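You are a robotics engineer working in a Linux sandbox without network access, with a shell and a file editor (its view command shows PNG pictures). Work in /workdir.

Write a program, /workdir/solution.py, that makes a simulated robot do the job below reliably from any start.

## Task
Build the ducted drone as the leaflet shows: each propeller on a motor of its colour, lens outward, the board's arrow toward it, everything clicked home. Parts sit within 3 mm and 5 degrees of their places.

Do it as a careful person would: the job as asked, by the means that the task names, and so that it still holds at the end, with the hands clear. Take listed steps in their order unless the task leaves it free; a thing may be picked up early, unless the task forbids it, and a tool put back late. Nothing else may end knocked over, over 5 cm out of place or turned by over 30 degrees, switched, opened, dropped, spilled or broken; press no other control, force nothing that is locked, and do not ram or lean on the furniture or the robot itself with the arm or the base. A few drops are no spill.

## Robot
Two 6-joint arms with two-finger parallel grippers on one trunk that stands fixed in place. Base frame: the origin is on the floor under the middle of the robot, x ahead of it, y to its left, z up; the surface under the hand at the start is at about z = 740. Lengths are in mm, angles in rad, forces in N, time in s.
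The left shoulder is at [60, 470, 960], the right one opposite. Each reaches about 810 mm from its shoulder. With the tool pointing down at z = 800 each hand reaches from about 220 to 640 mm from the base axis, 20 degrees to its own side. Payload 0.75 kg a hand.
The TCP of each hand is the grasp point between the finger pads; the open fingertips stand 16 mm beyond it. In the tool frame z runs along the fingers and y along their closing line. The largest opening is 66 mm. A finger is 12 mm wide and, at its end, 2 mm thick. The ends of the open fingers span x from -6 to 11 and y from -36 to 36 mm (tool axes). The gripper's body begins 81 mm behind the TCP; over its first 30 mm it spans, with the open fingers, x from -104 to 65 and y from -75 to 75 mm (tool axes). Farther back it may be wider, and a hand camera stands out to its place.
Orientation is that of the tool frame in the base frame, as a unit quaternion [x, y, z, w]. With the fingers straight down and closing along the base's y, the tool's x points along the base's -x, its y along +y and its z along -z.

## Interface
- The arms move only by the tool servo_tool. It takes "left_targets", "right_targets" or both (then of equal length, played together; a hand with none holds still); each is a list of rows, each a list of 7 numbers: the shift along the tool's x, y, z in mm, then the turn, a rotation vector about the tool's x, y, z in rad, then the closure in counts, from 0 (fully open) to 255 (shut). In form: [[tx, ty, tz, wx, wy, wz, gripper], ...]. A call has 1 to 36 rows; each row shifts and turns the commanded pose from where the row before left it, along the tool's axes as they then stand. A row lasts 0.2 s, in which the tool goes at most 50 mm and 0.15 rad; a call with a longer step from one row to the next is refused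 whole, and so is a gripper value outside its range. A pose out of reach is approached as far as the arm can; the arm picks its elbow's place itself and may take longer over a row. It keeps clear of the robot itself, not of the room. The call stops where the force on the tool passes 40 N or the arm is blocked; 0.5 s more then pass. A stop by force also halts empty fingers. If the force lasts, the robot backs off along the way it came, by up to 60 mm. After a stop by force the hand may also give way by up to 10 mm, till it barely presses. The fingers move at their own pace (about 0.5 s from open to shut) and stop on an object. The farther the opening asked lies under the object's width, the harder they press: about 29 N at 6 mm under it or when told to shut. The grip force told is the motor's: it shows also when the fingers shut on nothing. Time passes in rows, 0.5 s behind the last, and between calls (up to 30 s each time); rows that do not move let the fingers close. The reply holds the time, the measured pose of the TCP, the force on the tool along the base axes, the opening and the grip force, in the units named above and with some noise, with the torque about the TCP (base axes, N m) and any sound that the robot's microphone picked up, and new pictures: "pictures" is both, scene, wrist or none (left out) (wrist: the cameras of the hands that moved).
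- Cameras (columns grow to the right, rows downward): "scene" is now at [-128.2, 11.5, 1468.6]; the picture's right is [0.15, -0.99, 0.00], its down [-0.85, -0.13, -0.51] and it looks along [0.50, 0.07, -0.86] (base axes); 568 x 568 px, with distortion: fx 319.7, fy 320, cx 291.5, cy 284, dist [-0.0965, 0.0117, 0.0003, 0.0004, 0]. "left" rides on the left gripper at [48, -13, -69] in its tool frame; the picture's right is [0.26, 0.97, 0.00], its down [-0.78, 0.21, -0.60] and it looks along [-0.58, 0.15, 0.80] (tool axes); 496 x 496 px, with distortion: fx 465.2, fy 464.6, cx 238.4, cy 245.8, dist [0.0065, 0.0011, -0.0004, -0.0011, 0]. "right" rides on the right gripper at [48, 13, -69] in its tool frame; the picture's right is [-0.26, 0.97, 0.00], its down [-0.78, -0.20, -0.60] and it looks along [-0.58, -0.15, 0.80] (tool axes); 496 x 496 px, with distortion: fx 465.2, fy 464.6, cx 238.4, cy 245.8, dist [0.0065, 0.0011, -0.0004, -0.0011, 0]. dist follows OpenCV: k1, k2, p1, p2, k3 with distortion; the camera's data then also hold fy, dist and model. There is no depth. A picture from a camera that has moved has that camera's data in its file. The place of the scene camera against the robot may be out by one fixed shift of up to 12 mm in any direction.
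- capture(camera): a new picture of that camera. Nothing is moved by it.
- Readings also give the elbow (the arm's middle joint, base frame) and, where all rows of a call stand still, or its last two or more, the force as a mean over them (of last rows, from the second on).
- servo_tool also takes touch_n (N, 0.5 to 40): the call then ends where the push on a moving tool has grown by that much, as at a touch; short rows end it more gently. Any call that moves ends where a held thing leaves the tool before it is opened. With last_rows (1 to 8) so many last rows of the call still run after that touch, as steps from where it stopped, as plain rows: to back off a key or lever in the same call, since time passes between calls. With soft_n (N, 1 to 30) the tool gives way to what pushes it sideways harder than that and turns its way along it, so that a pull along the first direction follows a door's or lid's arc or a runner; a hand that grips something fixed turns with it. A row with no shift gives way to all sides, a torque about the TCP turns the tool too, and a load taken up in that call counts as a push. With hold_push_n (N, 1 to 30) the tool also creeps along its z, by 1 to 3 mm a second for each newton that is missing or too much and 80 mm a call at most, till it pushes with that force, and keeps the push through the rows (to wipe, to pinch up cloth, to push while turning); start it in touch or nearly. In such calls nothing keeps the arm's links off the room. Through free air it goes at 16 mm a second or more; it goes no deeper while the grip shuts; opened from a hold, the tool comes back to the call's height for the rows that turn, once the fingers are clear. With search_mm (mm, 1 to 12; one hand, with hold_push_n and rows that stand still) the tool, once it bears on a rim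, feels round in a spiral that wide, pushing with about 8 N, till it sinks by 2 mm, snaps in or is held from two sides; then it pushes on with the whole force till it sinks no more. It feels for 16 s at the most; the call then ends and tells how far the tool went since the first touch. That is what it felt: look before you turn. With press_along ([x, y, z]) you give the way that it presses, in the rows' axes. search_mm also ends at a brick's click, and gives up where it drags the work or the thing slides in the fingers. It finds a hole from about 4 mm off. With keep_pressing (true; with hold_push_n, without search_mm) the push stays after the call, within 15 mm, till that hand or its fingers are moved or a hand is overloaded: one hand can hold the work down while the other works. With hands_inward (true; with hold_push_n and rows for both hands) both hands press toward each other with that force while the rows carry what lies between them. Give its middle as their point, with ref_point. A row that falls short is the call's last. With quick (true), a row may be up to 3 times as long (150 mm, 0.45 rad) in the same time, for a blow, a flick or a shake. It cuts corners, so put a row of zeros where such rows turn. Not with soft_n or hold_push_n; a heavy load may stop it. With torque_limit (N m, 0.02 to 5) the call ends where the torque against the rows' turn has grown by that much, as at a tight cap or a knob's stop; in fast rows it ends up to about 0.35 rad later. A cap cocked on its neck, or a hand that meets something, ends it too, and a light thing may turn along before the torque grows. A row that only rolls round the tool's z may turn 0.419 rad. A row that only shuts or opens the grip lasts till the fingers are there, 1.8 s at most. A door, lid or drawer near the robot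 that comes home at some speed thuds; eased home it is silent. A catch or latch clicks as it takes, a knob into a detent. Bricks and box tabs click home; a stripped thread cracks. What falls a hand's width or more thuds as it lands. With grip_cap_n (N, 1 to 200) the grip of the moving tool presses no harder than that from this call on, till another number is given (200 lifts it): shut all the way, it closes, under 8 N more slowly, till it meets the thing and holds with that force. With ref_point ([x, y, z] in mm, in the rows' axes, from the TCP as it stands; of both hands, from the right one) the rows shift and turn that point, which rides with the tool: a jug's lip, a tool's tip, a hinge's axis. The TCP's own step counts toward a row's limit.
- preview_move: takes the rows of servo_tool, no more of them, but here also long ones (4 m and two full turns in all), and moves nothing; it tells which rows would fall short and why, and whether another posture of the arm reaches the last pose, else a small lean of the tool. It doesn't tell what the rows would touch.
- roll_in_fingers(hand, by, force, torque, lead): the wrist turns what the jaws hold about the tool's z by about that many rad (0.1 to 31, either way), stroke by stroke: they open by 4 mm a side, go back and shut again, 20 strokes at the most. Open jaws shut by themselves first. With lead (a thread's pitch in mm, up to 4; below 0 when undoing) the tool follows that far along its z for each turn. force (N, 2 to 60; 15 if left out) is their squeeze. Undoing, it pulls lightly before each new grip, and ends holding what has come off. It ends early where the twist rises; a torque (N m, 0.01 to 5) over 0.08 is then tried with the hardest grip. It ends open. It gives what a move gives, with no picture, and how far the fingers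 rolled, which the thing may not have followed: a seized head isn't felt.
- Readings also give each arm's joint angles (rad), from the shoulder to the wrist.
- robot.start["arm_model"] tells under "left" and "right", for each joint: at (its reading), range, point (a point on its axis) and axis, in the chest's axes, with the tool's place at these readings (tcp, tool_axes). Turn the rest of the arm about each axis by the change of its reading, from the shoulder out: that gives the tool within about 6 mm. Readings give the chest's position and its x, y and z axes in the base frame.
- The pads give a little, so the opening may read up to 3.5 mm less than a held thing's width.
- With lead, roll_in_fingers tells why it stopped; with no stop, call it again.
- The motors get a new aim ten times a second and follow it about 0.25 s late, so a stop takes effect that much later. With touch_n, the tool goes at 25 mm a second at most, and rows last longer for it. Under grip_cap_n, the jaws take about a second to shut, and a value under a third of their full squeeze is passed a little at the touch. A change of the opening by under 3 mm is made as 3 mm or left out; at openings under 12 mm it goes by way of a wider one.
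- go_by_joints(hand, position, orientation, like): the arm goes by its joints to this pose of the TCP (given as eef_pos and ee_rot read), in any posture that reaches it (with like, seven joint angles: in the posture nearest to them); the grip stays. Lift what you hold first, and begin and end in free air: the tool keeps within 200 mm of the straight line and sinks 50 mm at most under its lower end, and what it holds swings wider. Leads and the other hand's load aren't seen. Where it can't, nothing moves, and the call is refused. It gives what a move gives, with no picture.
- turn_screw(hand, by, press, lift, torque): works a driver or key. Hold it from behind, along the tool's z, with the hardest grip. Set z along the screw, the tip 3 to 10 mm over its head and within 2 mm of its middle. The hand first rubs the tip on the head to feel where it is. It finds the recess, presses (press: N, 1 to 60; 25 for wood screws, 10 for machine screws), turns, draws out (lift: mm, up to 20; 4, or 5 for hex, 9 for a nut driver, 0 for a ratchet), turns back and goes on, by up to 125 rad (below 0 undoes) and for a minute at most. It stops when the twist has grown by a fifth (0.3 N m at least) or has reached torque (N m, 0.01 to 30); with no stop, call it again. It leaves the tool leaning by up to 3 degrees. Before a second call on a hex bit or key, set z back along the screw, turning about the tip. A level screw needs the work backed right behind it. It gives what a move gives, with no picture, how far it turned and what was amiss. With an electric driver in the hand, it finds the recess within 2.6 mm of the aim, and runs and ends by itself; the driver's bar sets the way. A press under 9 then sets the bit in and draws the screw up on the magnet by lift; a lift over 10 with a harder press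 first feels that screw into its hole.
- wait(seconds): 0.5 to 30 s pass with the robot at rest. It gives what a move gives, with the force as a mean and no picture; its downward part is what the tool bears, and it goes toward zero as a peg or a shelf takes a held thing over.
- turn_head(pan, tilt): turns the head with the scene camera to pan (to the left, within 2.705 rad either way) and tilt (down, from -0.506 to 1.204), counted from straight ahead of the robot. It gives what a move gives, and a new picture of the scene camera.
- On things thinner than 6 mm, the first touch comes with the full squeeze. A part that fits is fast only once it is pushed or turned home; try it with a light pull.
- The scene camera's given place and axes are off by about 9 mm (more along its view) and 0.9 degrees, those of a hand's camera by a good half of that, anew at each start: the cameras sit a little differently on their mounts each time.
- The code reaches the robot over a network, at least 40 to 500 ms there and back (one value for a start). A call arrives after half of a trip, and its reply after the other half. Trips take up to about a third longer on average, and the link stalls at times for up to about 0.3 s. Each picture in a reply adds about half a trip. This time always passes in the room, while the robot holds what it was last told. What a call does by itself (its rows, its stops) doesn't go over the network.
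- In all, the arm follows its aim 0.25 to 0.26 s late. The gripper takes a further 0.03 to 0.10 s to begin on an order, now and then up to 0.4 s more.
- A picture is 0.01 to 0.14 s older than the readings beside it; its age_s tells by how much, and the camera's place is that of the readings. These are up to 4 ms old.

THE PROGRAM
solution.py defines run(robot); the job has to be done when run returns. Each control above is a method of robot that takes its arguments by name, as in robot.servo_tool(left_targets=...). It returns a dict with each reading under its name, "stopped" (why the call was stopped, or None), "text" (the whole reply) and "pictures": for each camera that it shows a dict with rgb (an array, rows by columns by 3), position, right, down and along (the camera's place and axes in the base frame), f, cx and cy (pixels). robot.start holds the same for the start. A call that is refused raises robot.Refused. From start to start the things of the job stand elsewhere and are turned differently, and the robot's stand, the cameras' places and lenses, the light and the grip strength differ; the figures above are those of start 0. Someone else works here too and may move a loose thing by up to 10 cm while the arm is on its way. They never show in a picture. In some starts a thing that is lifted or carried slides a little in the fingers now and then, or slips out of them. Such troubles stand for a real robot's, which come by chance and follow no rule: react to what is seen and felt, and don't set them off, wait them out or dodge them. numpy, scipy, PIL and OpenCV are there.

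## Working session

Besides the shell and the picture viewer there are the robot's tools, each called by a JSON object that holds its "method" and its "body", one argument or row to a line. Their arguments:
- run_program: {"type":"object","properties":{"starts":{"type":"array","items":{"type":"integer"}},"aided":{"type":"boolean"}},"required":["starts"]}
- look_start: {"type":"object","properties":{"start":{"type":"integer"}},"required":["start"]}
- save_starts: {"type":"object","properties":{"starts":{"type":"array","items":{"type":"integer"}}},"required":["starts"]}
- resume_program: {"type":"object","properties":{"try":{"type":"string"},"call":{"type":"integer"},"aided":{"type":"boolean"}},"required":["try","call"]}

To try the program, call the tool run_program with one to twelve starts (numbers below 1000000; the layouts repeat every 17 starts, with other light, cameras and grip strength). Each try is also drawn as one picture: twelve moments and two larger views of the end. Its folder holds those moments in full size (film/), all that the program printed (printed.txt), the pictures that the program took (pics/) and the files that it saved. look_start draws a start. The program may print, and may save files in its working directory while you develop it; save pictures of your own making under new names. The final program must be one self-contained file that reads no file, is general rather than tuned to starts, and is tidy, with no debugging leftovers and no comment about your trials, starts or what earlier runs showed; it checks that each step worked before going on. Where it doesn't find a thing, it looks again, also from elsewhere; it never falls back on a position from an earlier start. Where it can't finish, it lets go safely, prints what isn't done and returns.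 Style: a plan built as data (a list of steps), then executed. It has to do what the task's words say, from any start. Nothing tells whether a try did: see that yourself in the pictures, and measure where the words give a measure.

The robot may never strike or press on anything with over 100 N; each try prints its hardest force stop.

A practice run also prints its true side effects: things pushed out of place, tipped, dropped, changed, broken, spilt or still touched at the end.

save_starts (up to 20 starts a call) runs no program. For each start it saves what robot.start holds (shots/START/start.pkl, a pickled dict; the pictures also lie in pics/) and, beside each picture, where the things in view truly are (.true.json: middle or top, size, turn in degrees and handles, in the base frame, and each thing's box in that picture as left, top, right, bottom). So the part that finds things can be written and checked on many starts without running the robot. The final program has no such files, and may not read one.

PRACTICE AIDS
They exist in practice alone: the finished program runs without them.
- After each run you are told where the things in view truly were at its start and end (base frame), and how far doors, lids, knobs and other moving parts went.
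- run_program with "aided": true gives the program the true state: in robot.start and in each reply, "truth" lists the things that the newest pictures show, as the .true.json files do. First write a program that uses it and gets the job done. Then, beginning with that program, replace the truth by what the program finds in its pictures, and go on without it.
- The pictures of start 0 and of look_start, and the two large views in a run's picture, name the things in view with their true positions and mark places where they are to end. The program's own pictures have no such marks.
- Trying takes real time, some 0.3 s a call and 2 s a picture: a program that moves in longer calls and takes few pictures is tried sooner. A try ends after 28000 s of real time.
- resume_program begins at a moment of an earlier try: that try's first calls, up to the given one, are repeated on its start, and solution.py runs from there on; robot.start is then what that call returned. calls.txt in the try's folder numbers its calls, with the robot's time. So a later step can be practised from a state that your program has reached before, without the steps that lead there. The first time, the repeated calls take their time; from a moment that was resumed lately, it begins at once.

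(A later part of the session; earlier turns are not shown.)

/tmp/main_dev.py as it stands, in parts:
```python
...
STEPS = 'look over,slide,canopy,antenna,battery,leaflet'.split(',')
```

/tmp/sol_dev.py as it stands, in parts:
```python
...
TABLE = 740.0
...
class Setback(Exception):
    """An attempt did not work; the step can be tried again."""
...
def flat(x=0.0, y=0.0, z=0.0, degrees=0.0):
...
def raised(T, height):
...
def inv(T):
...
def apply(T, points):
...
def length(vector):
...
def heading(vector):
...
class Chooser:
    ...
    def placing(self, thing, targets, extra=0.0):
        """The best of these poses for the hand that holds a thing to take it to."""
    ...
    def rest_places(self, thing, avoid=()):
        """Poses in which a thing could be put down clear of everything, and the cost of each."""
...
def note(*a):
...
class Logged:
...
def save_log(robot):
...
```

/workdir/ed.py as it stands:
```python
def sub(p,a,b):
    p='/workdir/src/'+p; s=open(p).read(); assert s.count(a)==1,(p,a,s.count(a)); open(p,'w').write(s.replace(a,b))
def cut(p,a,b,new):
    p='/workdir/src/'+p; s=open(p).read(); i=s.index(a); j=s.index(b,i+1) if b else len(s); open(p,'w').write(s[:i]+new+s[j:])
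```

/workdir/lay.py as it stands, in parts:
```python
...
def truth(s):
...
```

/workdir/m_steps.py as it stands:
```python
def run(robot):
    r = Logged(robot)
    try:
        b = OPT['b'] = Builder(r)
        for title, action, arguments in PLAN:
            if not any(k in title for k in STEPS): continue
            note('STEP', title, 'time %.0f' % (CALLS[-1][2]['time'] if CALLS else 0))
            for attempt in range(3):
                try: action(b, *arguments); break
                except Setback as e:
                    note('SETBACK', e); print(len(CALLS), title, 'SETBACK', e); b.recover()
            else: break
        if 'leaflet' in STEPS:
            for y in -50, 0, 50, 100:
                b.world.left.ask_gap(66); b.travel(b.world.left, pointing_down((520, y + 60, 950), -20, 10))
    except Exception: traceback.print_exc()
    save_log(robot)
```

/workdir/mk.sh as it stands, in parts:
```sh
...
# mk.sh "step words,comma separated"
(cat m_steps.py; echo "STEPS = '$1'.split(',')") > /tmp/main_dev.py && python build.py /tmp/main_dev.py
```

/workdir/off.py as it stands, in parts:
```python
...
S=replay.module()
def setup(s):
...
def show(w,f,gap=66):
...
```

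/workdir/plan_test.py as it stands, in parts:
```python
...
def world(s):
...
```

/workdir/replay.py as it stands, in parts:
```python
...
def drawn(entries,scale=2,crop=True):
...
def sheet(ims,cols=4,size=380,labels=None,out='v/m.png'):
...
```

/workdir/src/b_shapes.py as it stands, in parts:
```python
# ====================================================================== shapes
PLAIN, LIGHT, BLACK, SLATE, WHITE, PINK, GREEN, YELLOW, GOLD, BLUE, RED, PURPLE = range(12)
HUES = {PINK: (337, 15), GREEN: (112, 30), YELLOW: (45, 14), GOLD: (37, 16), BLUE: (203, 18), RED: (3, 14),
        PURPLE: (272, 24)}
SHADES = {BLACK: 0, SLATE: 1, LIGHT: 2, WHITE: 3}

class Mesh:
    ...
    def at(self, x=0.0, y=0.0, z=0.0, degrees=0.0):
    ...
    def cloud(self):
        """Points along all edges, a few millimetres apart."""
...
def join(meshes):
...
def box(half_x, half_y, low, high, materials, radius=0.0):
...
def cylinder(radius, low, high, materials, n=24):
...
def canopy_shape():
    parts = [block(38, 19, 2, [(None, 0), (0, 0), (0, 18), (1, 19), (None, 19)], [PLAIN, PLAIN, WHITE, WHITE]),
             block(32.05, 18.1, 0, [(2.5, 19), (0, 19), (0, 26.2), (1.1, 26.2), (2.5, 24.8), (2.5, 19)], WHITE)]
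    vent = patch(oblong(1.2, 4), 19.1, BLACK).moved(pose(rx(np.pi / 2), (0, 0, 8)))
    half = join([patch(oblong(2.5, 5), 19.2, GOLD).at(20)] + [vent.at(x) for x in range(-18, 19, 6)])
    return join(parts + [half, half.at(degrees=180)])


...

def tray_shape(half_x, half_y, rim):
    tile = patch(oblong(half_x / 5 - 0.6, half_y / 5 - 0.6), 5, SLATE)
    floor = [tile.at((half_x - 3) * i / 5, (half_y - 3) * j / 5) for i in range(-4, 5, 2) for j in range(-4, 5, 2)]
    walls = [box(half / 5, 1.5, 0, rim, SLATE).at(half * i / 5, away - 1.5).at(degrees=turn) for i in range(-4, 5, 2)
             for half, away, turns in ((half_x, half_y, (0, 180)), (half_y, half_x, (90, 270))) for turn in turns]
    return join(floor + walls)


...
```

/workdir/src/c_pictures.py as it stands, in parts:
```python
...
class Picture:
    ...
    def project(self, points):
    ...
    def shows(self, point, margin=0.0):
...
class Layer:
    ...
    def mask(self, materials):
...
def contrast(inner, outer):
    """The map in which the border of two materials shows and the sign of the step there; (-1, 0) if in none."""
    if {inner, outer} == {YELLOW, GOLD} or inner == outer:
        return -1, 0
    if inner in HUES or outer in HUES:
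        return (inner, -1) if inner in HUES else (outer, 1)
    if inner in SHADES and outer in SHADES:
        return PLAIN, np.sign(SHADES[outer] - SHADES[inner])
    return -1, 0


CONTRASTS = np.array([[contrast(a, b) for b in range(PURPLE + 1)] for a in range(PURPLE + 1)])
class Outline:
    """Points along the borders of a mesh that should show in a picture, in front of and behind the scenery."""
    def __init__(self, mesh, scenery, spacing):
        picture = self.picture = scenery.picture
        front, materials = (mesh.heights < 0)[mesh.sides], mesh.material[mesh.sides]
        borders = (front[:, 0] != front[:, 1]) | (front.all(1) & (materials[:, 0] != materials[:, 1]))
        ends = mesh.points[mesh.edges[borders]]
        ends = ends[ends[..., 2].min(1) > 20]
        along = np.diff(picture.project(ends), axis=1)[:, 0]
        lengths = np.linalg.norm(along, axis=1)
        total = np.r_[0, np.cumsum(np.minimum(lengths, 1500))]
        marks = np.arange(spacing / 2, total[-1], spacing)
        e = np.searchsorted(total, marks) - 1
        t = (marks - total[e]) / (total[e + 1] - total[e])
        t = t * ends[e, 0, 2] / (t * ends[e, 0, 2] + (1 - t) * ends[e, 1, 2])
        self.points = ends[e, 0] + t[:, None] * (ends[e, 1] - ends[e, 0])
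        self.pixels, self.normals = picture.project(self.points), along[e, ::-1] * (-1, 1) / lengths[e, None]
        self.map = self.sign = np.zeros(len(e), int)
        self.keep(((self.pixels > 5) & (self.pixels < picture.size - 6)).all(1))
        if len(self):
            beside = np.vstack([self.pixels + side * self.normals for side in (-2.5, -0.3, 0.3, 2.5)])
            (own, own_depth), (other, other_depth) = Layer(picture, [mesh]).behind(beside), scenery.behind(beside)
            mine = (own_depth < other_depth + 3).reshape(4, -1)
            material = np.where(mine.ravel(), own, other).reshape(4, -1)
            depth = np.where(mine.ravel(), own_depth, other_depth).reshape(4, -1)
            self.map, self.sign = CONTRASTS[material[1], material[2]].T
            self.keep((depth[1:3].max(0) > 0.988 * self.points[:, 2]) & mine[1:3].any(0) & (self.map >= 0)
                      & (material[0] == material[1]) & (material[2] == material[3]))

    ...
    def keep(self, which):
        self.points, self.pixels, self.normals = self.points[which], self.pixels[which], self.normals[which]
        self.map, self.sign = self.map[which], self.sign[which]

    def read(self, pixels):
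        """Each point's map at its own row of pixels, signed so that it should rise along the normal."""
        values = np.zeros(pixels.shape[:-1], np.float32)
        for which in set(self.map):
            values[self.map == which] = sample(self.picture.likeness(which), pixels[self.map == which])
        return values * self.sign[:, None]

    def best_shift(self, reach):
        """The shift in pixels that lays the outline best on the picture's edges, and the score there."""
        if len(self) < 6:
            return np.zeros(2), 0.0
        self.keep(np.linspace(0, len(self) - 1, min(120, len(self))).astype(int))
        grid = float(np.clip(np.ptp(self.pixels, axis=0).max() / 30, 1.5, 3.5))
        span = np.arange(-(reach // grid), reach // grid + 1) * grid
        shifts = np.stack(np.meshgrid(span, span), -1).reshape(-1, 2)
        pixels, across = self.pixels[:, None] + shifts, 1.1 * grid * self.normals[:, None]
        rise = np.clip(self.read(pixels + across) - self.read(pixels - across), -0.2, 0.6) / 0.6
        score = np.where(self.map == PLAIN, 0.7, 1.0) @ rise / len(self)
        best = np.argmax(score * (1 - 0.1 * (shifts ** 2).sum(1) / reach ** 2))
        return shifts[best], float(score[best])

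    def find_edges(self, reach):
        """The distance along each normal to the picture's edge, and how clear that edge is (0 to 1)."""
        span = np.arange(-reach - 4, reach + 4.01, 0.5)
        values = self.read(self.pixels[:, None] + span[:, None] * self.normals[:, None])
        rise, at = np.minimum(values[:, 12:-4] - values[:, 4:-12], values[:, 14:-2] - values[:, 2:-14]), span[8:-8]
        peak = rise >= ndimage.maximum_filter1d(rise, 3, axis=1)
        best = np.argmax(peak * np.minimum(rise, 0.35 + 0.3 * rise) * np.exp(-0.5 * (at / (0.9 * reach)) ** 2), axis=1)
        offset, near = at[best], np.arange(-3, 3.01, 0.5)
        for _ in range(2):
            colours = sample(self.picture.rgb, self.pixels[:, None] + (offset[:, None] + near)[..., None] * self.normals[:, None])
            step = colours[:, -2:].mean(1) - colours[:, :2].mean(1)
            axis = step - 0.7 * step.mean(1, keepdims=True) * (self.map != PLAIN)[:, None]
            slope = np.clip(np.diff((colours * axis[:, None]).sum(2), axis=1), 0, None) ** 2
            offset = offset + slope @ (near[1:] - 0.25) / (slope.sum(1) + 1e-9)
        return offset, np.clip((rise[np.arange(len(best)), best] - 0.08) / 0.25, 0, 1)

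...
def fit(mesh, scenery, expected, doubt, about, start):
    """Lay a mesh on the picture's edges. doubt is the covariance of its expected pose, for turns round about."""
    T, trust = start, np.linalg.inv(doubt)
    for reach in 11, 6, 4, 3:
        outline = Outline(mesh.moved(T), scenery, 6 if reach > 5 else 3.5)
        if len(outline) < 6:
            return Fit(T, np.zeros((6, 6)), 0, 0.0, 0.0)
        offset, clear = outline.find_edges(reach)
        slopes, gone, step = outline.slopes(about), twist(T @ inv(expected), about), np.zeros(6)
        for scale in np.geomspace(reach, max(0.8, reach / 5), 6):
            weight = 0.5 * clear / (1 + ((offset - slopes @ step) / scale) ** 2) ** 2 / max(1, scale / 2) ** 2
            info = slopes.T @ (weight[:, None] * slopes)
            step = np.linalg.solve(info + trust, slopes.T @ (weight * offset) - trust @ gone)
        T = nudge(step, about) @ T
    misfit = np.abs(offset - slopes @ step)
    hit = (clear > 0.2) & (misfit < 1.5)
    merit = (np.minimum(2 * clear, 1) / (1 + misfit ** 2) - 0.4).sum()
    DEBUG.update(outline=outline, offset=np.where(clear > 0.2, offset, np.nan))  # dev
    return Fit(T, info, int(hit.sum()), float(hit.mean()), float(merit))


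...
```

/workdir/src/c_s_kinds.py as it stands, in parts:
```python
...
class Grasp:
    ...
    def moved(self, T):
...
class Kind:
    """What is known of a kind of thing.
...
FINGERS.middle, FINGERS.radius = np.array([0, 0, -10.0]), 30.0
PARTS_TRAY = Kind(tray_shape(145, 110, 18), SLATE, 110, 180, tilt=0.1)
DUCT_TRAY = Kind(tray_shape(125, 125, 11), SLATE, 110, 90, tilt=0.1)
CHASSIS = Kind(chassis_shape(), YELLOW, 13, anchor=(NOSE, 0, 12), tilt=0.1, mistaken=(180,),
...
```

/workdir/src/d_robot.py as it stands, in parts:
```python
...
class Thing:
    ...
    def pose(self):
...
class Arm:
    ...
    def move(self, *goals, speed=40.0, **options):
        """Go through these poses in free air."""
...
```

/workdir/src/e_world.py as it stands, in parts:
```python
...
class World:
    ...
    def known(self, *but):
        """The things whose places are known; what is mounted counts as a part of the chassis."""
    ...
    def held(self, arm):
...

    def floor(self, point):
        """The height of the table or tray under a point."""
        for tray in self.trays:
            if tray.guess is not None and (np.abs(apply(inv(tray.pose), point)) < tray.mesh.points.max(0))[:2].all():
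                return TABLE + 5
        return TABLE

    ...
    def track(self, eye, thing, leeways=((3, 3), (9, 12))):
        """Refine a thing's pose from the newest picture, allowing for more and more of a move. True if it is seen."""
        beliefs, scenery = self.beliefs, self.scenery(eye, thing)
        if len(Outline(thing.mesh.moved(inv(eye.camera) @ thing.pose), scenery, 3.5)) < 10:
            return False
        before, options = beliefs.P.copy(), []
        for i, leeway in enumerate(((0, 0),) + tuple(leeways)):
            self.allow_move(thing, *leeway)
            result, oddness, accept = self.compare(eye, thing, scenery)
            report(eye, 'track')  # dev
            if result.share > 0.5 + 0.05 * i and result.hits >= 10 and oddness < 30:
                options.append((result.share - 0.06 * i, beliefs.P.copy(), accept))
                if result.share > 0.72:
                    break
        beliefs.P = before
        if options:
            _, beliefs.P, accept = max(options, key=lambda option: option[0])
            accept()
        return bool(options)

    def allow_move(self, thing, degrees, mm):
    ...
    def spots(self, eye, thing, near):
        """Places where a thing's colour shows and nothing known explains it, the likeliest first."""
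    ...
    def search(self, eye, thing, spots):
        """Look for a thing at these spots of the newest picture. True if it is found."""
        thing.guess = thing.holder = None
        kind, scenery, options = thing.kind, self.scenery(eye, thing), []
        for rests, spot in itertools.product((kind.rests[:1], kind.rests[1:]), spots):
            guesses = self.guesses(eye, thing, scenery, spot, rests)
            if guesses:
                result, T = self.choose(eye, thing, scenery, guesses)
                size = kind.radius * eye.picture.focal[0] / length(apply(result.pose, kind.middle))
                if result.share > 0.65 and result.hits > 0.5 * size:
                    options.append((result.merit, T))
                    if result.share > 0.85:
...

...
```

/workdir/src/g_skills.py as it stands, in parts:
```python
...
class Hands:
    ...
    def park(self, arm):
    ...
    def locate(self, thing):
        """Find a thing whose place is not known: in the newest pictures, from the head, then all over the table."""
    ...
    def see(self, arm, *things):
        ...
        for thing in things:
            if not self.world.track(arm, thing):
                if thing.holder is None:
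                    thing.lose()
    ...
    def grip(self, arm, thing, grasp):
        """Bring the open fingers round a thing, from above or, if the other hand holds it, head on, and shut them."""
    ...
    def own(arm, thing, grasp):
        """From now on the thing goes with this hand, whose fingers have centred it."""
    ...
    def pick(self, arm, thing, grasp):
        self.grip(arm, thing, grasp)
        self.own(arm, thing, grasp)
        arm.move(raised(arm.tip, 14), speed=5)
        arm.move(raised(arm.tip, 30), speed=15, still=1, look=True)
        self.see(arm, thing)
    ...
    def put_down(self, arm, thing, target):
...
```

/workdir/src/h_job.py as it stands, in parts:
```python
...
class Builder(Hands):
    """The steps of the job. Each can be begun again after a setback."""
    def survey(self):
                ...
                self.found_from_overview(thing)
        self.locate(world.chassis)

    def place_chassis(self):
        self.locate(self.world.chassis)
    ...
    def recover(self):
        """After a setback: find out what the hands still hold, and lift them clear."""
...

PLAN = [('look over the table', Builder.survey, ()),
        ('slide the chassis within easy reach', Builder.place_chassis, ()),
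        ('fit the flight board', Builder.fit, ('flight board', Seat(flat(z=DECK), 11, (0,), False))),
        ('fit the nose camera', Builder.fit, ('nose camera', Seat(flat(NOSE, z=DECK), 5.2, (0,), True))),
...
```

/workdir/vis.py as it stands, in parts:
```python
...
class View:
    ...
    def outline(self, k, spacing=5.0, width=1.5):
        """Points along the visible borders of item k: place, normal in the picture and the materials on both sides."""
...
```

```bash
cd /workdir; python - <<'E'
from ed import *
sub('b_shapes.py','PLAIN, LIGHT, BLACK, SLATE, WHITE, PINK, GREEN, YELLOW, GOLD, BLUE, RED, PURPLE = range(12)','PLAIN, LIGHT, BLACK, SLATE, DULL, WHITE, PINK, GREEN, YELLOW, GOLD, BLUE, RED, PURPLE = range(13)')
sub('b_shapes.py','SHADES = {BLACK: 0, SLATE: 1, LIGHT: 2, WHITE: 3}','SHADES = {BLACK: 0, SLATE: 2, DULL: 3, LIGHT: 4, WHITE: 4}')
sub('b_shapes.py','[PLAIN, PLAIN, WHITE, WHITE]),','[PLAIN, DULL, WHITE, WHITE]),')
sub('b_shapes.py','def tray_shape(half_x, half_y, rim):','def tray_shape(half_x, half_y):')
sub('b_shapes.py','box(half / 5, 1.5, 0, rim, SLATE)','box(half / 5, 1.5, 0, 11, SLATE)')
sub('c_s_kinds.py','tray_shape(145, 110, 18)','tray_shape(145, 110)')
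sub('c_s_kinds.py','tray_shape(125, 125, 11)','tray_shape(125, 125)')
sub('c_pictures.py','''    """The map in which the border of two materials shows and the sign of the step there; (-1, 0) if in none."""''',
'''    """The map in which the border of two materials shows (-1: none), and the sign of the step there (0: faint)."""''')
sub('c_pictures.py','''        return PLAIN, np.sign(SHADES[outer] - SHADES[inner])''','''        return PLAIN, np.sign(int((SHADES[outer] - SHADES[inner]) / 2))''')
sub('c_pictures.py','''        return values * self.sign[:, None]
''','''        return np.where(self.sign[:, None] < 0, -values, values)
''')
sub('c_pictures.py','''        rise = np.clip(self.read(pixels + across) - self.read(pixels - across), -0.2, 0.6) / 0.6
''','''        rise = self.read(pixels + across) - self.read(pixels - across)
        rise = np.where(self.sign[:, None] == 0, np.minimum(np.abs(rise), 0.25), np.clip(rise, -0.2, 0.6)) / 0.6
''')
sub('c_pictures.py','''        rise, at = np.minimum(values[:, 12:-4] - values[:, 4:-12], values[:, 14:-2] - values[:, 2:-14]), span[8:-8]
''','''        steps, at = np.array([values[:, 12:-4] - values[:, 4:-12], values[:, 14:-2] - values[:, 2:-14]]), span[8:-8]
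        rise = np.where(self.sign[:, None] == 0, np.abs(steps), steps).min(0)
''')
sub('c_pictures.py','''        offset, clear = outline.find_edges(reach)
''','''        (offset, clear), sure = outline.find_edges(reach), outline.sign != 0
''')
sub('c_pictures.py','''weight = 0.5 * clear / (1''','''weight = np.where(sure, 0.5, 0.2) * clear / (1''')
sub('c_pictures.py','''    merit = (np.minimum(2 * clear, 1) / (1 + misfit ** 2) - 0.4).sum()
''','''    merit = (np.minimum(2 * clear, 1) / (1 + misfit ** 2) * np.where(sure, 1, 0.4) - 0.4 * sure).sum()
''')
sub('c_pictures.py','float(hit.mean()), float(merit))','float(hit[sure].sum() / max(sure.sum(), 8)), float(merit))')
# track: None when too little shows
sub('e_world.py','''        """Refine a thing's pose from the newest picture, allowing for more and more of a move. True if it is seen."""
        beliefs, scenery = self.beliefs, self.scenery(eye, thing)
        if len(Outline(thing.mesh.moved(inv(eye.camera) @ thing.pose), scenery, 3.5)) < 10:
            return False
''','''        """Refine a thing's pose from the newest picture, allowing for more and more of a move.

        True if it is seen, False if it is missing, None if too little of it would show.
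        """
        beliefs, scenery = self.beliefs, self.scenery(eye, thing)
        showing = np.count_nonzero(Outline(thing.mesh.moved(inv(eye.camera) @ thing.pose), scenery, 3.5).sign)
        if showing < 10:
            return None
''')
sub('e_world.py','''            accept()
        return bool(options)
''','''            accept()
        return bool(options) or (None if showing < 25 else False)
''')
sub('g_skills.py','''            if not self.world.track(arm, thing):
                if thing.holder is None:''','''            if self.world.track(arm, thing) is False:
                if thing.holder is None:''')
sub('e_world.py','''                size = kind.radius * eye.picture.focal[0] / length(apply(result.pose, kind.middle))
                if result.share > 0.65 and result.hits > 0.5 * size:
''','''                middle, (weak, strong) = apply(result.pose, kind.middle), np.linalg.eigvalsh(result.info[3:5, 3:5])
                if (result.share > 0.65 and result.hits > 0.5 * kind.radius * eye.picture.focal[0] / length(middle)
                        and eye.picture.shows(middle, 15) and weak > 0.05 * strong):
''')
sub('e_world.py','''    def floor(self, point):''','''    def leave_stand(self, thing):
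        """The stand that a part was served on stays in the tray, in the way of fingers and loads."""
        tray = self.trays[0]
        if thing.kind.stand and tray.guess is not None and thing.pose[2, 3] > TABLE + 9 and self.floor(thing.middle) > TABLE:
            stand = cylinder(5, -thing.kind.stand, 5, PLAIN, 8).moved(inv(tray.pose) @ thing.pose)
            tray.cloud = np.vstack([tray.cloud, stand.cloud()])

    def floor(self, point):''')
sub('g_skills.py','''        self.grip(arm, thing, grasp)
        self.own(arm, thing, grasp)
        arm.move(raised(arm.tip, 14), speed=5)''','''        self.grip(arm, thing, grasp)
        self.world.leave_stand(thing)
        self.own(arm, thing, grasp)
        arm.move(raised(arm.tip, 14), speed=5)''')
sub('h_job.py','''

PLAN = [(''','''
    def clear_hands(self):
        """Put down what the hands still hold and take them away from the work."""
        for arm in self.world.arms:
            thing = self.world.held(arm)
            if thing:
                target = self.chooser.placing(thing, *self.chooser.rest_places(thing)).target
                if target is None:
                    raise Setback(f'there is no place for the {thing.name}')
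                self.put_down(arm, thing, target)
            self.park(arm)

    def attempt(self, title, action, arguments):
        """Carry out a step, beginning it again after each setback. True if it is done."""
        note('STEP', title, 'time %.0f' % (CALLS[-1][2]['time'] if CALLS else 0))  # dev
        for number in range(ATTEMPTS):
            try:
                if number:
                    self.recover()
                action(self, *arguments)
                return True
            except Exception as trouble:
                note('SETBACK', trouble, '' if isinstance(trouble, Setback) else traceback.format_exc())  # dev
                print(len(CALLS), end=' ')  # dev
                print(f'Setback on the way to {title}: {trouble}')
        return False


ATTEMPTS = 5
PLAN = [(''')
open('src/h_job.py','a').write('''

def run(robot):
    builder, steps = Builder(robot), list(PLAN)
    OPT['b'] = builder  # dev
    while steps and builder.attempt(*steps[0]):
        steps.pop(0)
    builder.attempt('clear the hands', Builder.clear_hands, ())
    print('Not done: ' + '; '.join(title for title, _, _ in steps) if steps else 'The drone is built.')
''')
open('m_full.py','w').write('''_run = run
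def run(robot):
    if STEPS != ['']: PLAN[:] = [s for s in PLAN if any(k in s[0] for k in STEPS)]
    try: _run(Logged(robot))
    except Exception: traceback.print_exc()
    save_log(robot)
''')
E
sed -i 's/m_steps.py/m_full.py/' mk.sh; ./mk.sh ""; python s2.py 4 8 15 3 2>&1 | cut -c1-420; cat plan_test.py
```

```text
4 2.3s parts tray [16 16 -4] 1 0.98 | duct tray [15 16  0] 1 0.99 | chassis [15 17  1] 1 0.80 | duct 1 [15 16  0] -0 1.00 | duct 2 [14 14  0] -0 0.96 | duct 3 [15 16  0] 0 1.00 | duct 4 [15 16  0] 0 0.95 [  0.   251.25]
    3.4s True | battery [3 1 0] 0 0.94 | flight board [ 6  4 -4] -0 1.00 | nose camera [6 5 0] 1 0.98 | canopy [3 2 0] -0 0.88 | antenna [ 6 -4 -6] 116 0.98 | pink propeller 1 [3 2 1] 2 0.86 | pink propeller 2 [3 0 2] 2 0.91 | green propeller 1 [4 1 0] -1 0.88 | green propeller 2 [4 2 1] -1 0.91
    0.0s True
8 2.1s parts tray [-13   7  -4] 0 0.92 | duct tray [-13   8   0] 1 0.99 | chassis [-12   8   0] 1 1.00 | duct 1 [-12   7   0] -0 0.95 | duct 2 [-12   7   0] -0 0.97 | duct 3 [-12   6   0] -0 0.96 | duct 4 [-11   6   0] -0 1.00 [ -0.01 227.81]
    3.3s True | battery [-3  4  0] 1 1.00 | nose camera [-7 -2 -1] -1 0.90 | canopy [-384 -105    0] 30 0.68 | antenna [-2 -1 -3] 2 0.96 | pink propeller 1 [-2 -1 -3] 2 0.93 | green propeller 1 [-2  0 -2] -0 0.88 | green propeller 2 [-3  0 -3] -0 0.91
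    0.1s True
15 1.8s parts tray [ 8  6 -3] 0 1.00 | no truth 0.99 | chassis [6 7 1] -1 1.00 | duct 1 [7 8 0] 0 0.97 | duct 2 [7 9 0] 0 0.90 | duct 3 [5 7 0] -0 0.92 | duct 4 [5 7 0] 0 1.00 [  0.   241.25]
    3.1s True | battery [-1  3  0] 1 1.00 | nose camera [2 3 0] 1 1.00 | canopy [-2  4  0] -0 1.00 | antenna [-1  2 -1] -90 0.98 | pink propeller 1 [-2  2  0] 2 0.92 | green propeller 1 [-1  3 -1] -0 0.91 | green propeller 2 [-2  3 -1] -0 0.91
    0.1s True
3 3.0s parts tray [-10   0  -4] -1 0.94 | duct tray [0 2 0] -1 1.00 | chassis [-4  1  0] -1 0.94 | duct 1 [-1  1  0] 0 0.85 | duct 2 [1 1 0] 0 0.91 | duct 3 [1 2 0] -0 0.96 | duct 4 [-1  2  0] 0 0.98 [  0.01 282.08]
    3.4s True | battery [ 2 -2  0] -1 1.00 | pink propeller 1 [ 1 -1  0] 0 0.91 | green propeller 1 [2 0 0] -2 0.92 | green propeller 2 [3 0 0] -1 0.94
    1.2s True | canopy [5 1 0] -0 1.00
import replay,pickle,numpy as np,lay,time,sys
S=replay.module()
EDGE={0:235,1:223,2:233,3:277,4:253,5:246,6:230,7:273,8:219,9:257,10:217,11:278,12:244,13:241,14:237,15:247,16:217}
def world(s):
    class R: start=pickle.load(open(f'shots/{s}/start.pkl','rb'))
    w=S.World(R); T=lay.truth(s); w.edge=(0,EDGE[s])
    if not any(u['name']=='duct tray' for u in T): T.append(dict(name='duct tray',centre=list(np.mean([u['centre'] for u in T if u['name']=='duct'],0)),yaw=-92,foot_top_z=[740]))
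    for t in w.things.values():
        key=t.name.rstrip(' 1234'); u=[u for u in T if u['name'].endswith(key)][0]; T.remove(u)
        P=S.flat(*u['centre'][:2],u['foot_top_z'][0],u['yaw']-(0 if 'prop' in key else 90))
        if key=='antenna': P=S.flat(*u['centre'],u['yaw']-90)@S.pose(S.ry(np.radians(85 if u['tilt']==90 else u['tilt'])))@S.flat(z=-27.5)
        if key=='nose camera': P=P@S.flat(-4)
        t.put(P,t.kind.doubt)
    return w
def lean(tr,P): return np.degrees(np.arccos(-(P@tr.grasp.tip)[2,2]))
if __name__=='__main__':
  for s in range(17):
    w=world(s); c=S.Chooser(w); t0=time.time(); tr,gain,block,swept=c.workplace(); print(s,S.NOTES[-1][14:],'lean %.0f'%lean(tr,tr.target),[b.name for b in block],'%.1fs'%(time.time()-t0))
    w.chassis.put(tr.target,S.spread(1,1)); C=tr.target; o=[]
    for b in block:
        poses,costs=c.rest_places(b,swept); t2=c.transfer(b,b.kind.holds,poses,costs); o.append('clear %.0f'%t2.cost); b.put(t2.target,S.spread(1,1))
    mot=list(S.MOTORS)
    for n,seats in [('flight board',[S.flat(z=4)]),('nose camera',[S.flat(57,0,4)]),('canopy',[S.flat(0,0,4,d) for d in (0,180)]),('antenna',[S.flat(-56,0,4)])]+[(n,[S.flat(*m,16.7,d) for d in range(0,180,15)]) for n,m in zip(('pink propeller 1','green propeller 1','green propeller 2','pink propeller 2'),mot)]+[('duct %d'%(i+1),[S.flat(*m,4,d) for d in range(0,360,15)]) for i,m in enumerate(mot)]+[('battery',[S.flat(0,0,23,d) for d in (0,180)])]:
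        t=w.things[n]; seats=[C@x for x in seats]
        if n=='antenna':
            t2=c.transfer(t,t.kind.holds,[S.raised(t.pose,60)]); o.append('ant %.0f/%.0f'%(t2.cost,lean(t2,t.pose) if t2.arm else -1)); t.put(seats[0],S.spread(1,1)); continue
        tr=c.transfer(t,t.kind.grasps,seats); x=''
        if tr.cost>50:
            d=c.detour(t,seats); x='[%.0f>%.0f/%.0f]'%(tr.cost,d.cost,lean(d,t.pose) if d.arm else -1)
            if d.arm: t.put(d.target,S.spread(1,1)); tr=c.transfer(t,t.kind.grasps,seats)
        o.append(n[:3]+x+(' %s%.0f/%.0f'%(tr.arm.side[0],tr.cost,lean(tr,tr.target)) if tr.arm else ' NONE')); t.put(tr.target if tr.arm else seats[0],S.spread(1,1))
    print('    ',' | '.join(o),'%.1fs'%(time.time()-t0))
```

```bash
cd /workdir; cat > t7.py <<'E'
from off import *
S.OPT['draw']=True
w,F=setup(8); H=w.head
for a in w.arms: w.track(a,a.fingers,())
for n,y in (('parts tray',-250),('duct tray',310),('chassis',30)):
    t=w.things[n]; w.search(H,t,w.spots(H,t,np.array([450,y,740])))
f=[f for f in F if 'right' in f][-2]
arm=show(w,f); w.track(arm,w.trays[0],())
for n in 'battery','flight board','nose camera','canopy':
    t=w.things[n]; print(n,w.search(arm,t,w.spots(arm,t,w.trays[0].middle)[:3]))
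print(S.NOTES[-1])
import replay
replay.sheet(replay.drawn(S.DRAW[-1:])+replay.drawn(S.DRAW[-1:],crop=False),2,500)
E
python t7.py
```

```text
battery True
flight board False
nose camera True
canopy False
  0      option right canopy share 0.00 hits 10 odd 1.3 blur 17/3 [  0.03  -0.05  -0.38 -10.07  -1.01  -0.76] (350.9 -419.2 767.2) yaw 87.9 tilt 179.8
```

```bash
cd /workdir; cat > t7.py <<'E'
import sys; sys.argv=['x','8']
exec(open('s2.py').read())
import replay
d=[e for e in S.DRAW if e[1]=='canopy' and e[2]=='found']
print([n for n in S.NOTES if 'found' in n and 'canopy' in n])
replay.sheet(replay.drawn(d[-1:])+replay.drawn(d[-1:],crop=False),2,500)
E
python t7.py | cut -c1-300
```

```text
8 2.1s parts tray [-13   7  -4] 0 0.92 | duct tray [-13   8   0] 1 0.99 | chassis [-12   8   0] 1 1.00 | duct 1 [-12   7   0] -0 0.95 | duct 2 [-12   7   0] -0 0.97 | duct 3 [-12   6   0] -0 0.96 | duct 4 [-11   6   0] -0 1.00 [ -0.01 227.81]
    3.2s True | battery [-3  4  0] 1 1.00 | nose camera [-7 -2 -1] -1 0.90 | canopy [-384 -105    0] 30 0.68 | antenna [-2 -1 -3] 2 0.96 | pink propeller 1 [-2 -1 -3] 2 0.93 | green propeller 1 [-2  0 -2] -0 0.88 | green propeller 2 [-3  0 -3] -0 0.91
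    0.1s True
['  0    found right canopy share 0.68 hits 71 odd 0.1 blur 20/3 [ 0.33 -0.08 -0.03  0.3  -0.02 -0.19] (281.8 -302.7 740.1) yaw 90.8 tilt 0.3']
```

View /workdir/v/m.png

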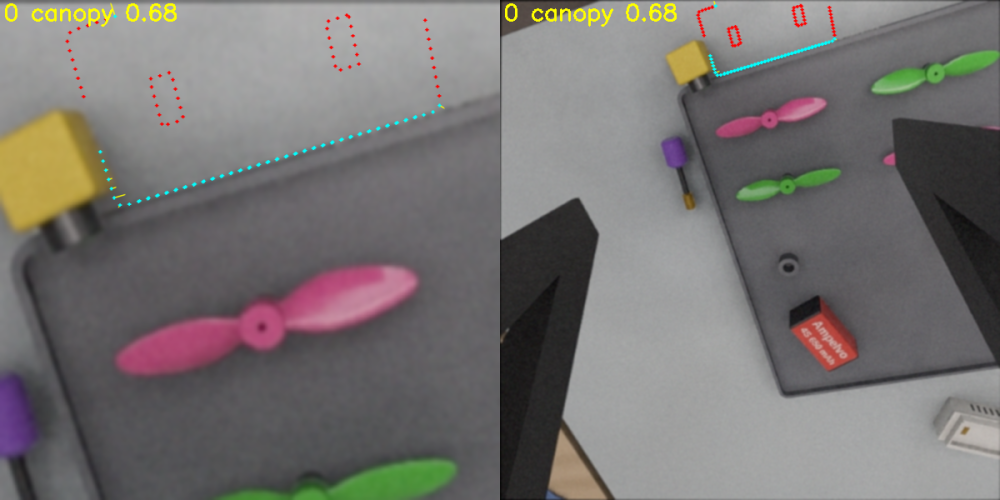

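```bash
cd /workdir; python - <<'E'
from ed import *
sub('c_pictures.py','''        self.map = self.sign = np.zeros(len(e), int)
''','''        self.map = self.sign = self.within = np.zeros(len(e), int)
''')
sub('c_pictures.py','''            self.map, self.sign = CONTRASTS[material[1], material[2]].T
''','''            (self.map, self.sign), self.within = CONTRASTS[material[1], material[2]].T, mine.all(0)
''')
sub('c_pictures.py','''        self.map, self.sign = self.map[which], self.sign[which]
''','''        self.map, self.sign, self.within = self.map[which], self.sign[which], self.within[which]
''')
sub('c_pictures.py','''    hit = (clear > 0.2) & (misfit < 1.5)
''','''    hit, votes = (clear > 0.2) & (misfit < 1.5), sure * (1 + outline.within)
''')
sub('c_pictures.py','float(hit[sure].sum() / max(sure.sum(), 8))','float(hit @ votes / max(votes.sum(), 8))')
E
cat > t8.py <<'E'
from off import *
import replay,lay,cv2
ims=[];lab=[]
for s in (1,3,4,8,10,13,15,16,12):
    w,F=setup(s); H=w.head
    for a in w.arms: w.track(a,a.fingers,())
    t=w.trays[0]; w.search(H,t,w.spots(H,t,np.array([450,-250,740])))
    out=np.zeros((310*2,240*2,3),np.uint8)
    for f in [f for f in F if 'right' in f][-2:]:
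        arm=show(w,f); w.track(arm,t,())
        yaw=S.heading(t.pose[:3,0]); T=t.pose@S.flat(degrees=0 if abs(yaw)<90 else 180)
        g=np.stack(np.meshgrid(np.arange(155,-155,-.5),np.arange(120,-120,-.5),[8.],indexing='ij'),-1)[:,:,0]
        p=arm.picture.project(S.apply(S.inv(arm.camera)@T,g)).astype(np.float32)
        im=cv2.remap(np.clip(255*(arm.picture.rgb/255)**0.6,0,255).astype(np.uint8),p[...,0],p[...,1],cv2.INTER_LINEAR)
        m=cv2.remap(1-w.scenery(arm,t).mask([S.BLACK,S.PLAIN]),p[...,0],p[...,1],cv2.INTER_NEAREST)>0
        out[m]=im[m]
    ims.append(np.pad(out,((0,0),(70,70),(0,0)))); lab.append(str(s))
replay.sheet(ims,3,400,lab)
E
python t8.py; python s2.py 4 8 15 3 2>&1 | cut -c1-420
```

```text
4 2.7s parts tray [16 16 -4] 1 0.98 | duct tray [15 16  0] 1 0.99 | chassis [15 17  0] -0 0.92 | duct 1 [15 16  0] -0 1.00 | duct 2 [15 15  0] -0 0.96 | duct 3 [15 16  0] 0 1.00 | duct 4 [16 16  0] 0 0.95 [  0.   251.25]
    3.2s True | battery [4 1 0] 0 0.95 | flight board [ 6  4 -4] -0 1.00 | nose camera [6 5 0] 1 0.98 | canopy [3 2 0] -1 0.88 | antenna [ 6 -4 -6] 116 0.98 | pink propeller 1 [3 0 2] 2 0.89 | pink propeller 2 [4 2 1] 2 0.83 | green propeller 1 [4 2 1] -1 0.88 | green propeller 2 [4 1 0] -1 0.84
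    0.1s True
8 2.7s parts tray [-13   7  -4] 0 0.92 | duct tray [-13   8   0] 1 0.99 | chassis [-12   8   0] 1 0.94 | duct 1 [-12   7   0] -0 0.95 | duct 2 [-12   7   0] -0 0.97 | duct 3 [-12   6   0] -0 0.96 | duct 4 [-11   7   0] -0 1.00 [ -0.01 227.81]
    3.3s True | battery [-2  4  0] 1 1.00 | nose camera [-6 -2 -1] -1 0.91 | antenna [-1 -1 -3] 2 0.96 | pink propeller 1 [-2 -1 -3] 2 0.91 | green propeller 1 [-3  0 -3] -0 0.86 | green propeller 2 [-2  1 -2] -0 0.85
    1.3s True
15 1.8s parts tray [ 8  6 -3] 0 1.00 | no truth 0.99 | chassis [6 7 1] -1 1.00 | duct 1 [7 8 0] 0 0.97 | duct 2 [7 9 0] 0 0.90 | duct 3 [5 7 0] -0 0.92 | duct 4 [5 7 0] 0 1.00 [  0.   241.25]
    3.1s True | battery [-1  3  0] 1 1.00 | nose camera [2 3 0] 1 1.00 | canopy [-2  4  0] -0 1.00 | antenna [-1  2 -1] -90 0.98 | pink propeller 1 [-2  2  0] 2 0.88 | green propeller 1 [-1  3 -1] -0 0.88 | green propeller 2 [-2  3 -1] -0 0.88
    0.1s True
3 3.0s parts tray [-10   0  -4] -1 0.94 | duct tray [0 2 0] -1 1.00 | chassis [-4  1  0] -1 0.89 | duct 1 [-1  1  0] 0 0.85 | duct 2 [1 1 0] 0 0.91 | duct 3 [1 2 0] -0 0.96 | duct 4 [-1  2  0] 0 0.98 [  0.01 282.08]
    3.3s True | battery [ 2 -2  0] -1 1.00 | pink propeller 1 [ 1 -1  0] 0 0.89 | green propeller 1 [2 0 0] -2 0.92 | green propeller 2 [3 0 0] -1 0.94
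    1.1s True | canopy [5 1 0] -0 1.00Traceback (most recent call last):
  File "/workdir/t8.py", line 5, in <module>
    w,F=setup(s); H=w.head
        ~~~~~^^^
  File "/workdir/off.py", line 6, in setup
    w.head.picture=S.Picture(cam.load(F[0])); w.beliefs.reset('head',S.spread(0.8,10))
                                      ~^^^
IndexError: list index out of range
```

```bash
cd /workdir; cat off.py | head -12; ls -d old/* | head -40
```

```text
import replay,pickle,glob,numpy as np,cam,lay,time
S=replay.module()
def setup(s):
    class R: start=pickle.load(open(f'shots/{s}/start.pkl','rb'))
    w=S.World(R); F=sorted(glob.glob(f'runs/007_start{s}/pics/*.png'))[3:]
    w.head.picture=S.Picture(cam.load(F[0])); w.beliefs.reset('head',S.spread(0.8,10))
    return w,F
def show(w,f,gap=66):
    arm=w.left if 'left' in f else w.right; p=S.Picture(cam.load(f),arm.picture.white); arm.picture=p; q=arm.q
    arm.q=arm.inverse(p.pose@S.inv(arm.mount)@S.inv(arm.TIP)); keep=np.exp(-S.length(arm.q-q)/0.7-0.003); w.beliefs.loosen(arm.side+' drift',(1-keep**2)*arm.DRIFT,keep)
    arm.fingers.mesh=S.fingers_shape(gap); return arm
def err(s,t):
old/an1.py
old/base.py
old/chassis_T.pkl
old/chassis_T2.pkl
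old/chassis_T3.pkl
old/chassis_T4.pkl
old/f1.py
old/f2.py
old/s1.py
old/t1.py
old/t2.py
old/t3.py
old/t4.py
old/t5.py
old/t6.py
old/t7.py
old/t8.py
old/t9.py
```

```bash
cd /workdir; sed -i 's/(1,3,4,8,10,13,15,16,12)/(1,3,4,8,10,13,15,16)/; s/ims,3,400/ims,4,380/' t8.py; python t8.py
```

```text
(no output)
```

View /workdir/v/m.png

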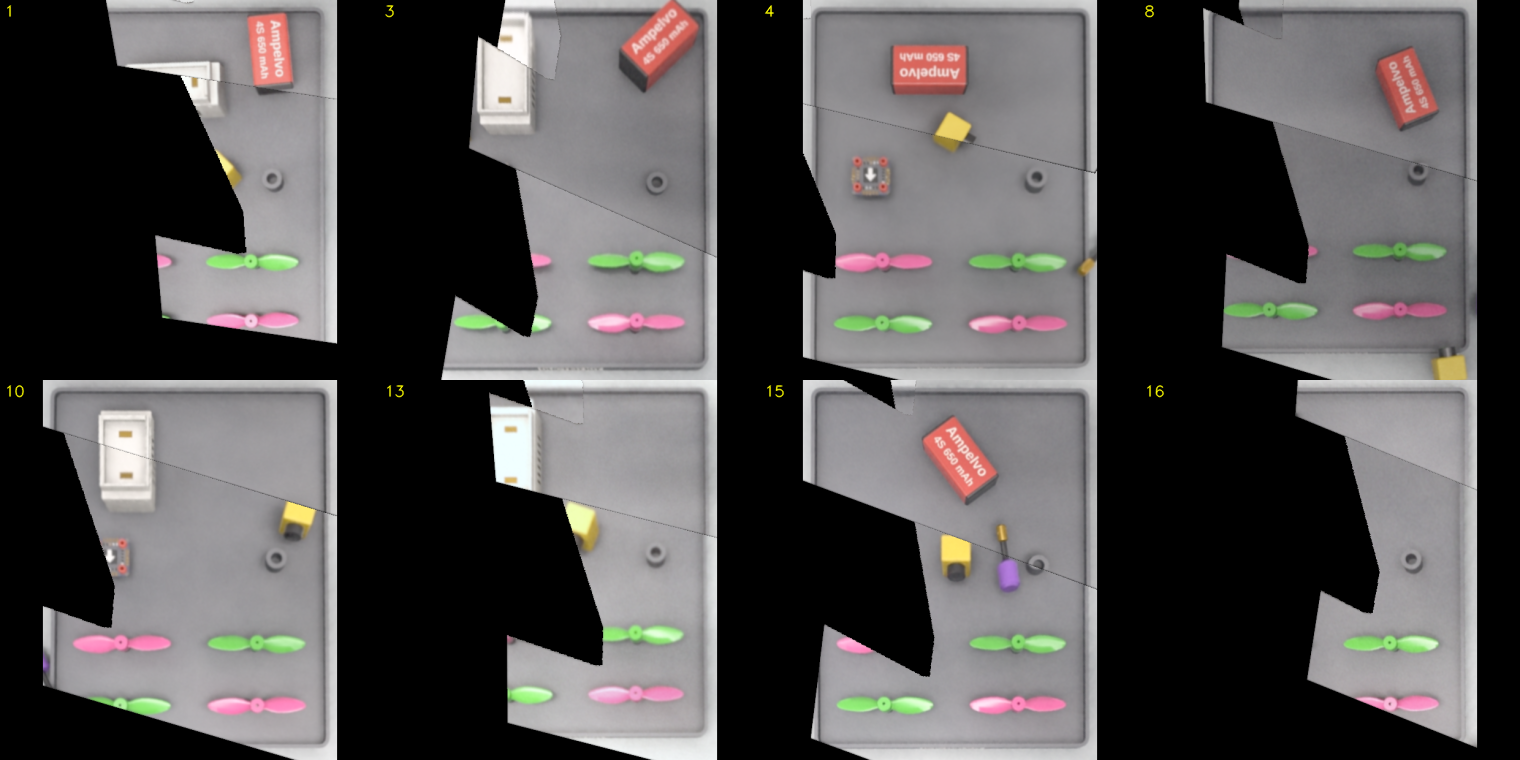

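```bash
cd /workdir; python - <<'E'
import lay,numpy as np
for s in (0,4,9,12):
    T=lay.truth(s); tr=[t for t in T if 'parts tray' in t['name']][0]; a=np.radians(tr['yaw']+90); R=np.array([[np.cos(a),np.sin(a)],[-np.sin(a),np.cos(a)]])
    print(s,[(t['name'][:6],np.round(R@(np.array(t['centre'][:2])-tr['centre'][:2])).tolist(),t['foot_top_z'][0]) for t in T if 'prop' in t['name'] or 'board' in t['name']])
E
```

```text
0 [('flight', [3.0, 62.0], 753.0), ('small ', [-112.0, 52.0], 753.0), ('small ', [-64.0, 52.0], 753.0), ('small ', [-112.0, -52.0], 753.0), ('small ', [-64.0, -52.0], 753.0)]
4 [('flight', [3.0, 61.0], 753.0), ('small ', [-113.0, 51.0], 753.0), ('small ', [-65.0, 51.0], 753.0), ('small ', [-112.0, -53.0], 753.0), ('small ', [-64.0, -53.0], 753.0)]
9 [('flight', [4.0, 62.0], 753.0), ('small ', [-112.0, 52.0], 753.0), ('small ', [-64.0, 52.0], 753.0), ('small ', [-112.0, -52.0], 753.0), ('small ', [-64.0, -52.0], 753.0)]
12 [('flight', [4.0, 62.0], 753.0), ('small ', [-112.0, 52.0], 753.0), ('small ', [-64.0, 52.0], 753.0), ('small ', [-112.0, -52.0], 753.0), ('small ', [-64.0, -52.0], 753.0)]
```

```bash
cd /workdir; python - <<'E'
from ed import *
cut('e_world.py','    def leave_stand(self','    def floor(self','''    def orient_tray(self):
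        """The parts tray's rim looks the same from both ends; the parts on its stands tell which end is which."""
        tray = self.trays[0]
        served = np.array([thing.middle for thing in self.known() if thing.kind.stand])
        if tray.guess is not None and len(served) and apply(inv(tray.pose), served)[:, 0].mean() > 0:
            tray.guess = tray.guess @ flat(degrees=180)

''')
sub('g_skills.py','''        self.world.leave_stand(thing)
''','')
sub('b_shapes.py','''def tray_shape(half_x, half_y):''','''def tray_shape(half_x, half_y, stands=()):''')
sub('b_shapes.py','''    return join(floor + walls)''','''    return join(floor + walls + [cylinder(radius, 5, top, PLAIN, 8).at(x, y) for x, y, radius, top in stands])''')
sub('c_s_kinds.py','''PARTS_TRAY = Kind(tray_shape(145, 110), SLATE''','''STANDS = [(4, 62, 5, 15), (4, -62, 7, 18)] + [(x, y, 4, 13) for x in (-112, -64) for y in (-52, 52)]
PARTS_TRAY = Kind(tray_shape(145, 110, STANDS), SLATE''')
sub('h_job.py','''        self.locate(world.chassis)

    def place''','''        world.orient_tray()
        self.locate(world.chassis)

    def place''')
s=open('plan_test.py').read()
s=s.replace("    return w\n","    w.orient_tray()\n    return w\n").replace('S.flat(z=4)','S.flat(z=7)').replace(',0,4',',0,7').replace('16.7','19.7').replace('*m,4,','*m,7,').replace('0,0,23','0,0,26')
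open('plan_test.py','w').write(s)
E
./mk.sh ""; python plan_test.py | cut -c1-260
```

```text
0 (330.0 30.0 740.0) yaw 179.0 tilt 0.0 left cost 17 from 367 free 14 lean 0 [] 0.2s
     fli r6/0 | nos r2/0 | can r4/8 | ant 8/21 | pin r1/0 | gre r5/16 | gre r1/0 | pin r11/32 | duc l0/0 | duc l0/0 | duc l3/0 | duc l1/0 | bat r4/0 0.4s
1 (320.0 90.0 740.0) yaw -167.0 tilt 0.0 left cost 75 from 469 free 7 lean 0 [] 0.2s
     fli r25/24 | nos r7/8 | can r13/24 | ant 7/30 | pin r1/0 | gre l8/24 | gre r7/8 | pin[53>31/0] r47/32 | duc l0/0 | duc l0/0 | duc l0/0 | duc l1/0 | bat r10/24 0.4s
2 (360.0 40.0 740.0) yaw -126.0 tilt 0.0 left cost 18 from 134 free 17 lean 0 [] 0.2s
     fli r9/8 | nos r3/0 | can r5/8 | ant 2/5 | pin r1/0 | gre r1/0 | gre r8/24 | pin r18/24 | duc l4/0 | duc l0/0 | duc l1/0 | duc l0/0 | bat r2/8 0.4s
3 (390.0 0.0 740.0) yaw -84.0 tilt 0.0 left cost 22 from 809 free 17 lean 8 [] 0.2s
     fli r10/8 | nos[inf>inf/-1] NONE | can r5/16 | ant 5/4 | pin r5/8 | gre r2/0 | gre r10/32 | pin r4/8 | duc l8/24 | duc l1/0 | duc l1/0 | duc l0/0 | bat r6/16 0.4s
4 (370.0 -10.0 740.0) yaw -94.0 tilt 0.0 right cost 12 from 408 free 20 lean 8 [] 0.2s
     fli r2/0 | nos r2/0 | can[inf>37/16] r1/0 | ant 2/17 | pin r2/0 | gre r2/0 | gre r9/24 | pin r5/0 | duc l8/24 | duc l1/0 | duc l1/0 | duc l0/0 | bat r2/0 0.4s
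5 (360.0 0.0 740.0) yaw 87.0 tilt 0.0 right cost 18 from 547 free 17 lean 0 [] 0.2s
     fli r3/0 | nos r13/24 | can r1/0 | ant 3/16 | pin r3/8 | gre r7/24 | gre r2/0 | pin r2/0 | duc l0/0 | duc l1/0 | duc l0/0 | duc l20/16 | bat r2/0 1.1s
6 (350.0 0.0 740.0) yaw -88.0 tilt 0.0 left cost 9 from 202 free 24 lean 0 [] 0.2s
     fli r2/0 | nos r3/0 | can r1/0 | ant 25/31 | pin r2/0 | gre r2/0 | gre r9/24 | pin r2/0 | duc l6/16 | duc l1/0 | duc l0/0 | duc l0/0 | bat r3/0 0.3s
7 (380.0 10.0 740.0) yaw 90.0 tilt 0.0 left cost 29 from 716 free 12 lean 8 [] 0.2s
     fli r10/8 | nos r16/16 | can r5/16 | ant 3/15 | pin r3/8 | gre r10/32 | gre r1/0 | pin r3/8 | duc l0/0 | duc l1/0 | duc l1/0 | duc l28/16 | bat[inf>inf/-1] NONE 1.4s
8 (340.0 -20.0 740.0) yaw -107.0 tilt 0.0 left cost 7 from 245 free 17 lean 8 [] 0.2s
     fli r1/0 | nos r21/16 | can[63>37/40] r2/0 | ant 0/16 | pin r2/0 | gre r1/0 | gre r5/8 | pin r2/0 | duc l8/24 | duc l0/0 | duc l2/0 | duc l0/0 | bat r0/0 0.5s
9 (350.0 10.0 740.0) yaw -178.0 tilt 0.0 left cost 17 from 677 free 12 lean 0 [] 0.2s
     fli r3/0 | nos r3/0 | can r3/0 | ant 2/16 | pin r1/0 | gre r4/8 | gre r2/0 | pin r8/24 | duc l1/0 | duc l0/0 | duc l7/16 | duc l1/0 | bat r37/40 0.4s
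10 (320.0 10.0 740.0) yaw 177.0 tilt 0.0 left cost 11 from 154 free 24 lean 0 [] 0.2s
     fli r2/0 | nos r2/0 | can r2/0 | ant 3/31 | pin r1/0 | gre r3/8 | gre r1/0 | pin r13/24 | duc l0/0 | duc l0/0 | duc l4/8 | duc l1/0 | bat r19/16 0.4s
11 (380.0 -10.0 740.0) yaw -172.0 tilt 0.0 left cost 22 from 870 free 17 lean 16 [] 0.2s
     fli r3/0 | nos r3/0 | can r5/16 | ant 1/16 | pin r1/0 | gre r3/8 | gre r2/0 | pin r8/24 | duc l5/8 | duc l0/0 | duc l39/24 | duc l1/0 | bat r2/0 1.3s
12 (360.0 -10.0 740.0) yaw 90.0 tilt 0.0 right cost 19 from 328 free 17 lean 0 [] 0.2s
     fli r3/0 | nos r10/16 | can r2/0 | ant 1/30 | pin r2/0 | gre r8/24 | gre r2/0 | pin r2/0 | duc l0/0 | duc l1/0 | duc l1/0 | duc l25/16 | bat r25/32 1.2s
13 (360.0 20.0 740.0) yaw -104.0 tilt 0.0 left cost 15 from 688 free 17 lean 0 [] 0.2s
     fli r7/8 | nos r2/0 | can r3/8 | ant 2/45 | pin r2/0 | gre r1/0 | gre r9/24 | pin r6/16 | duc l6/16 | duc l0/0 | duc l0/0 | duc l0/0 | bat r41/40 0.3s
14 (340.0 10.0 740.0) yaw -174.0 tilt 0.0 right cost 13 from 200 free 22 lean 0 [] 0.2s
     fli r2/0 | nos r3/0 | can r2/0 | ant 1/16 | pin r1/0 | gre r3/8 | gre r1/0 | pin r8/24 | duc l1/0 | duc l0/0 | duc l4/8 | duc l1/0 | bat r14/32 0.3s
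15 (370.0 -10.0 740.0) yaw 73.0 tilt 0.0 left cost 19 from 355 free 20 lean 8 [] 0.2s
     fli r3/0 | nos r27/24 | can[inf>38/24] r1/0 | ant 3/5 | pin r3/8 | gre r6/16 | gre r2/0 | pin r2/0 | duc l0/0 | duc l1/0 | duc l0/0 | duc l45/32 | bat r1/0 1.7s
16 (310.0 70.0 740.0) yaw -173.0 tilt 0.0 left cost 41 from 496 free 10 lean 0 [] 0.2s
     fli r14/8 | nos r5/0 | can r8/24 | ant 0/5 | pin r1/0 | gre l8/24 | gre r3/8 | pin r16/32 | duc l1/0 | duc l0/0 | duc l1/0 | duc l1/0 | bat r27/40 0.3s
```

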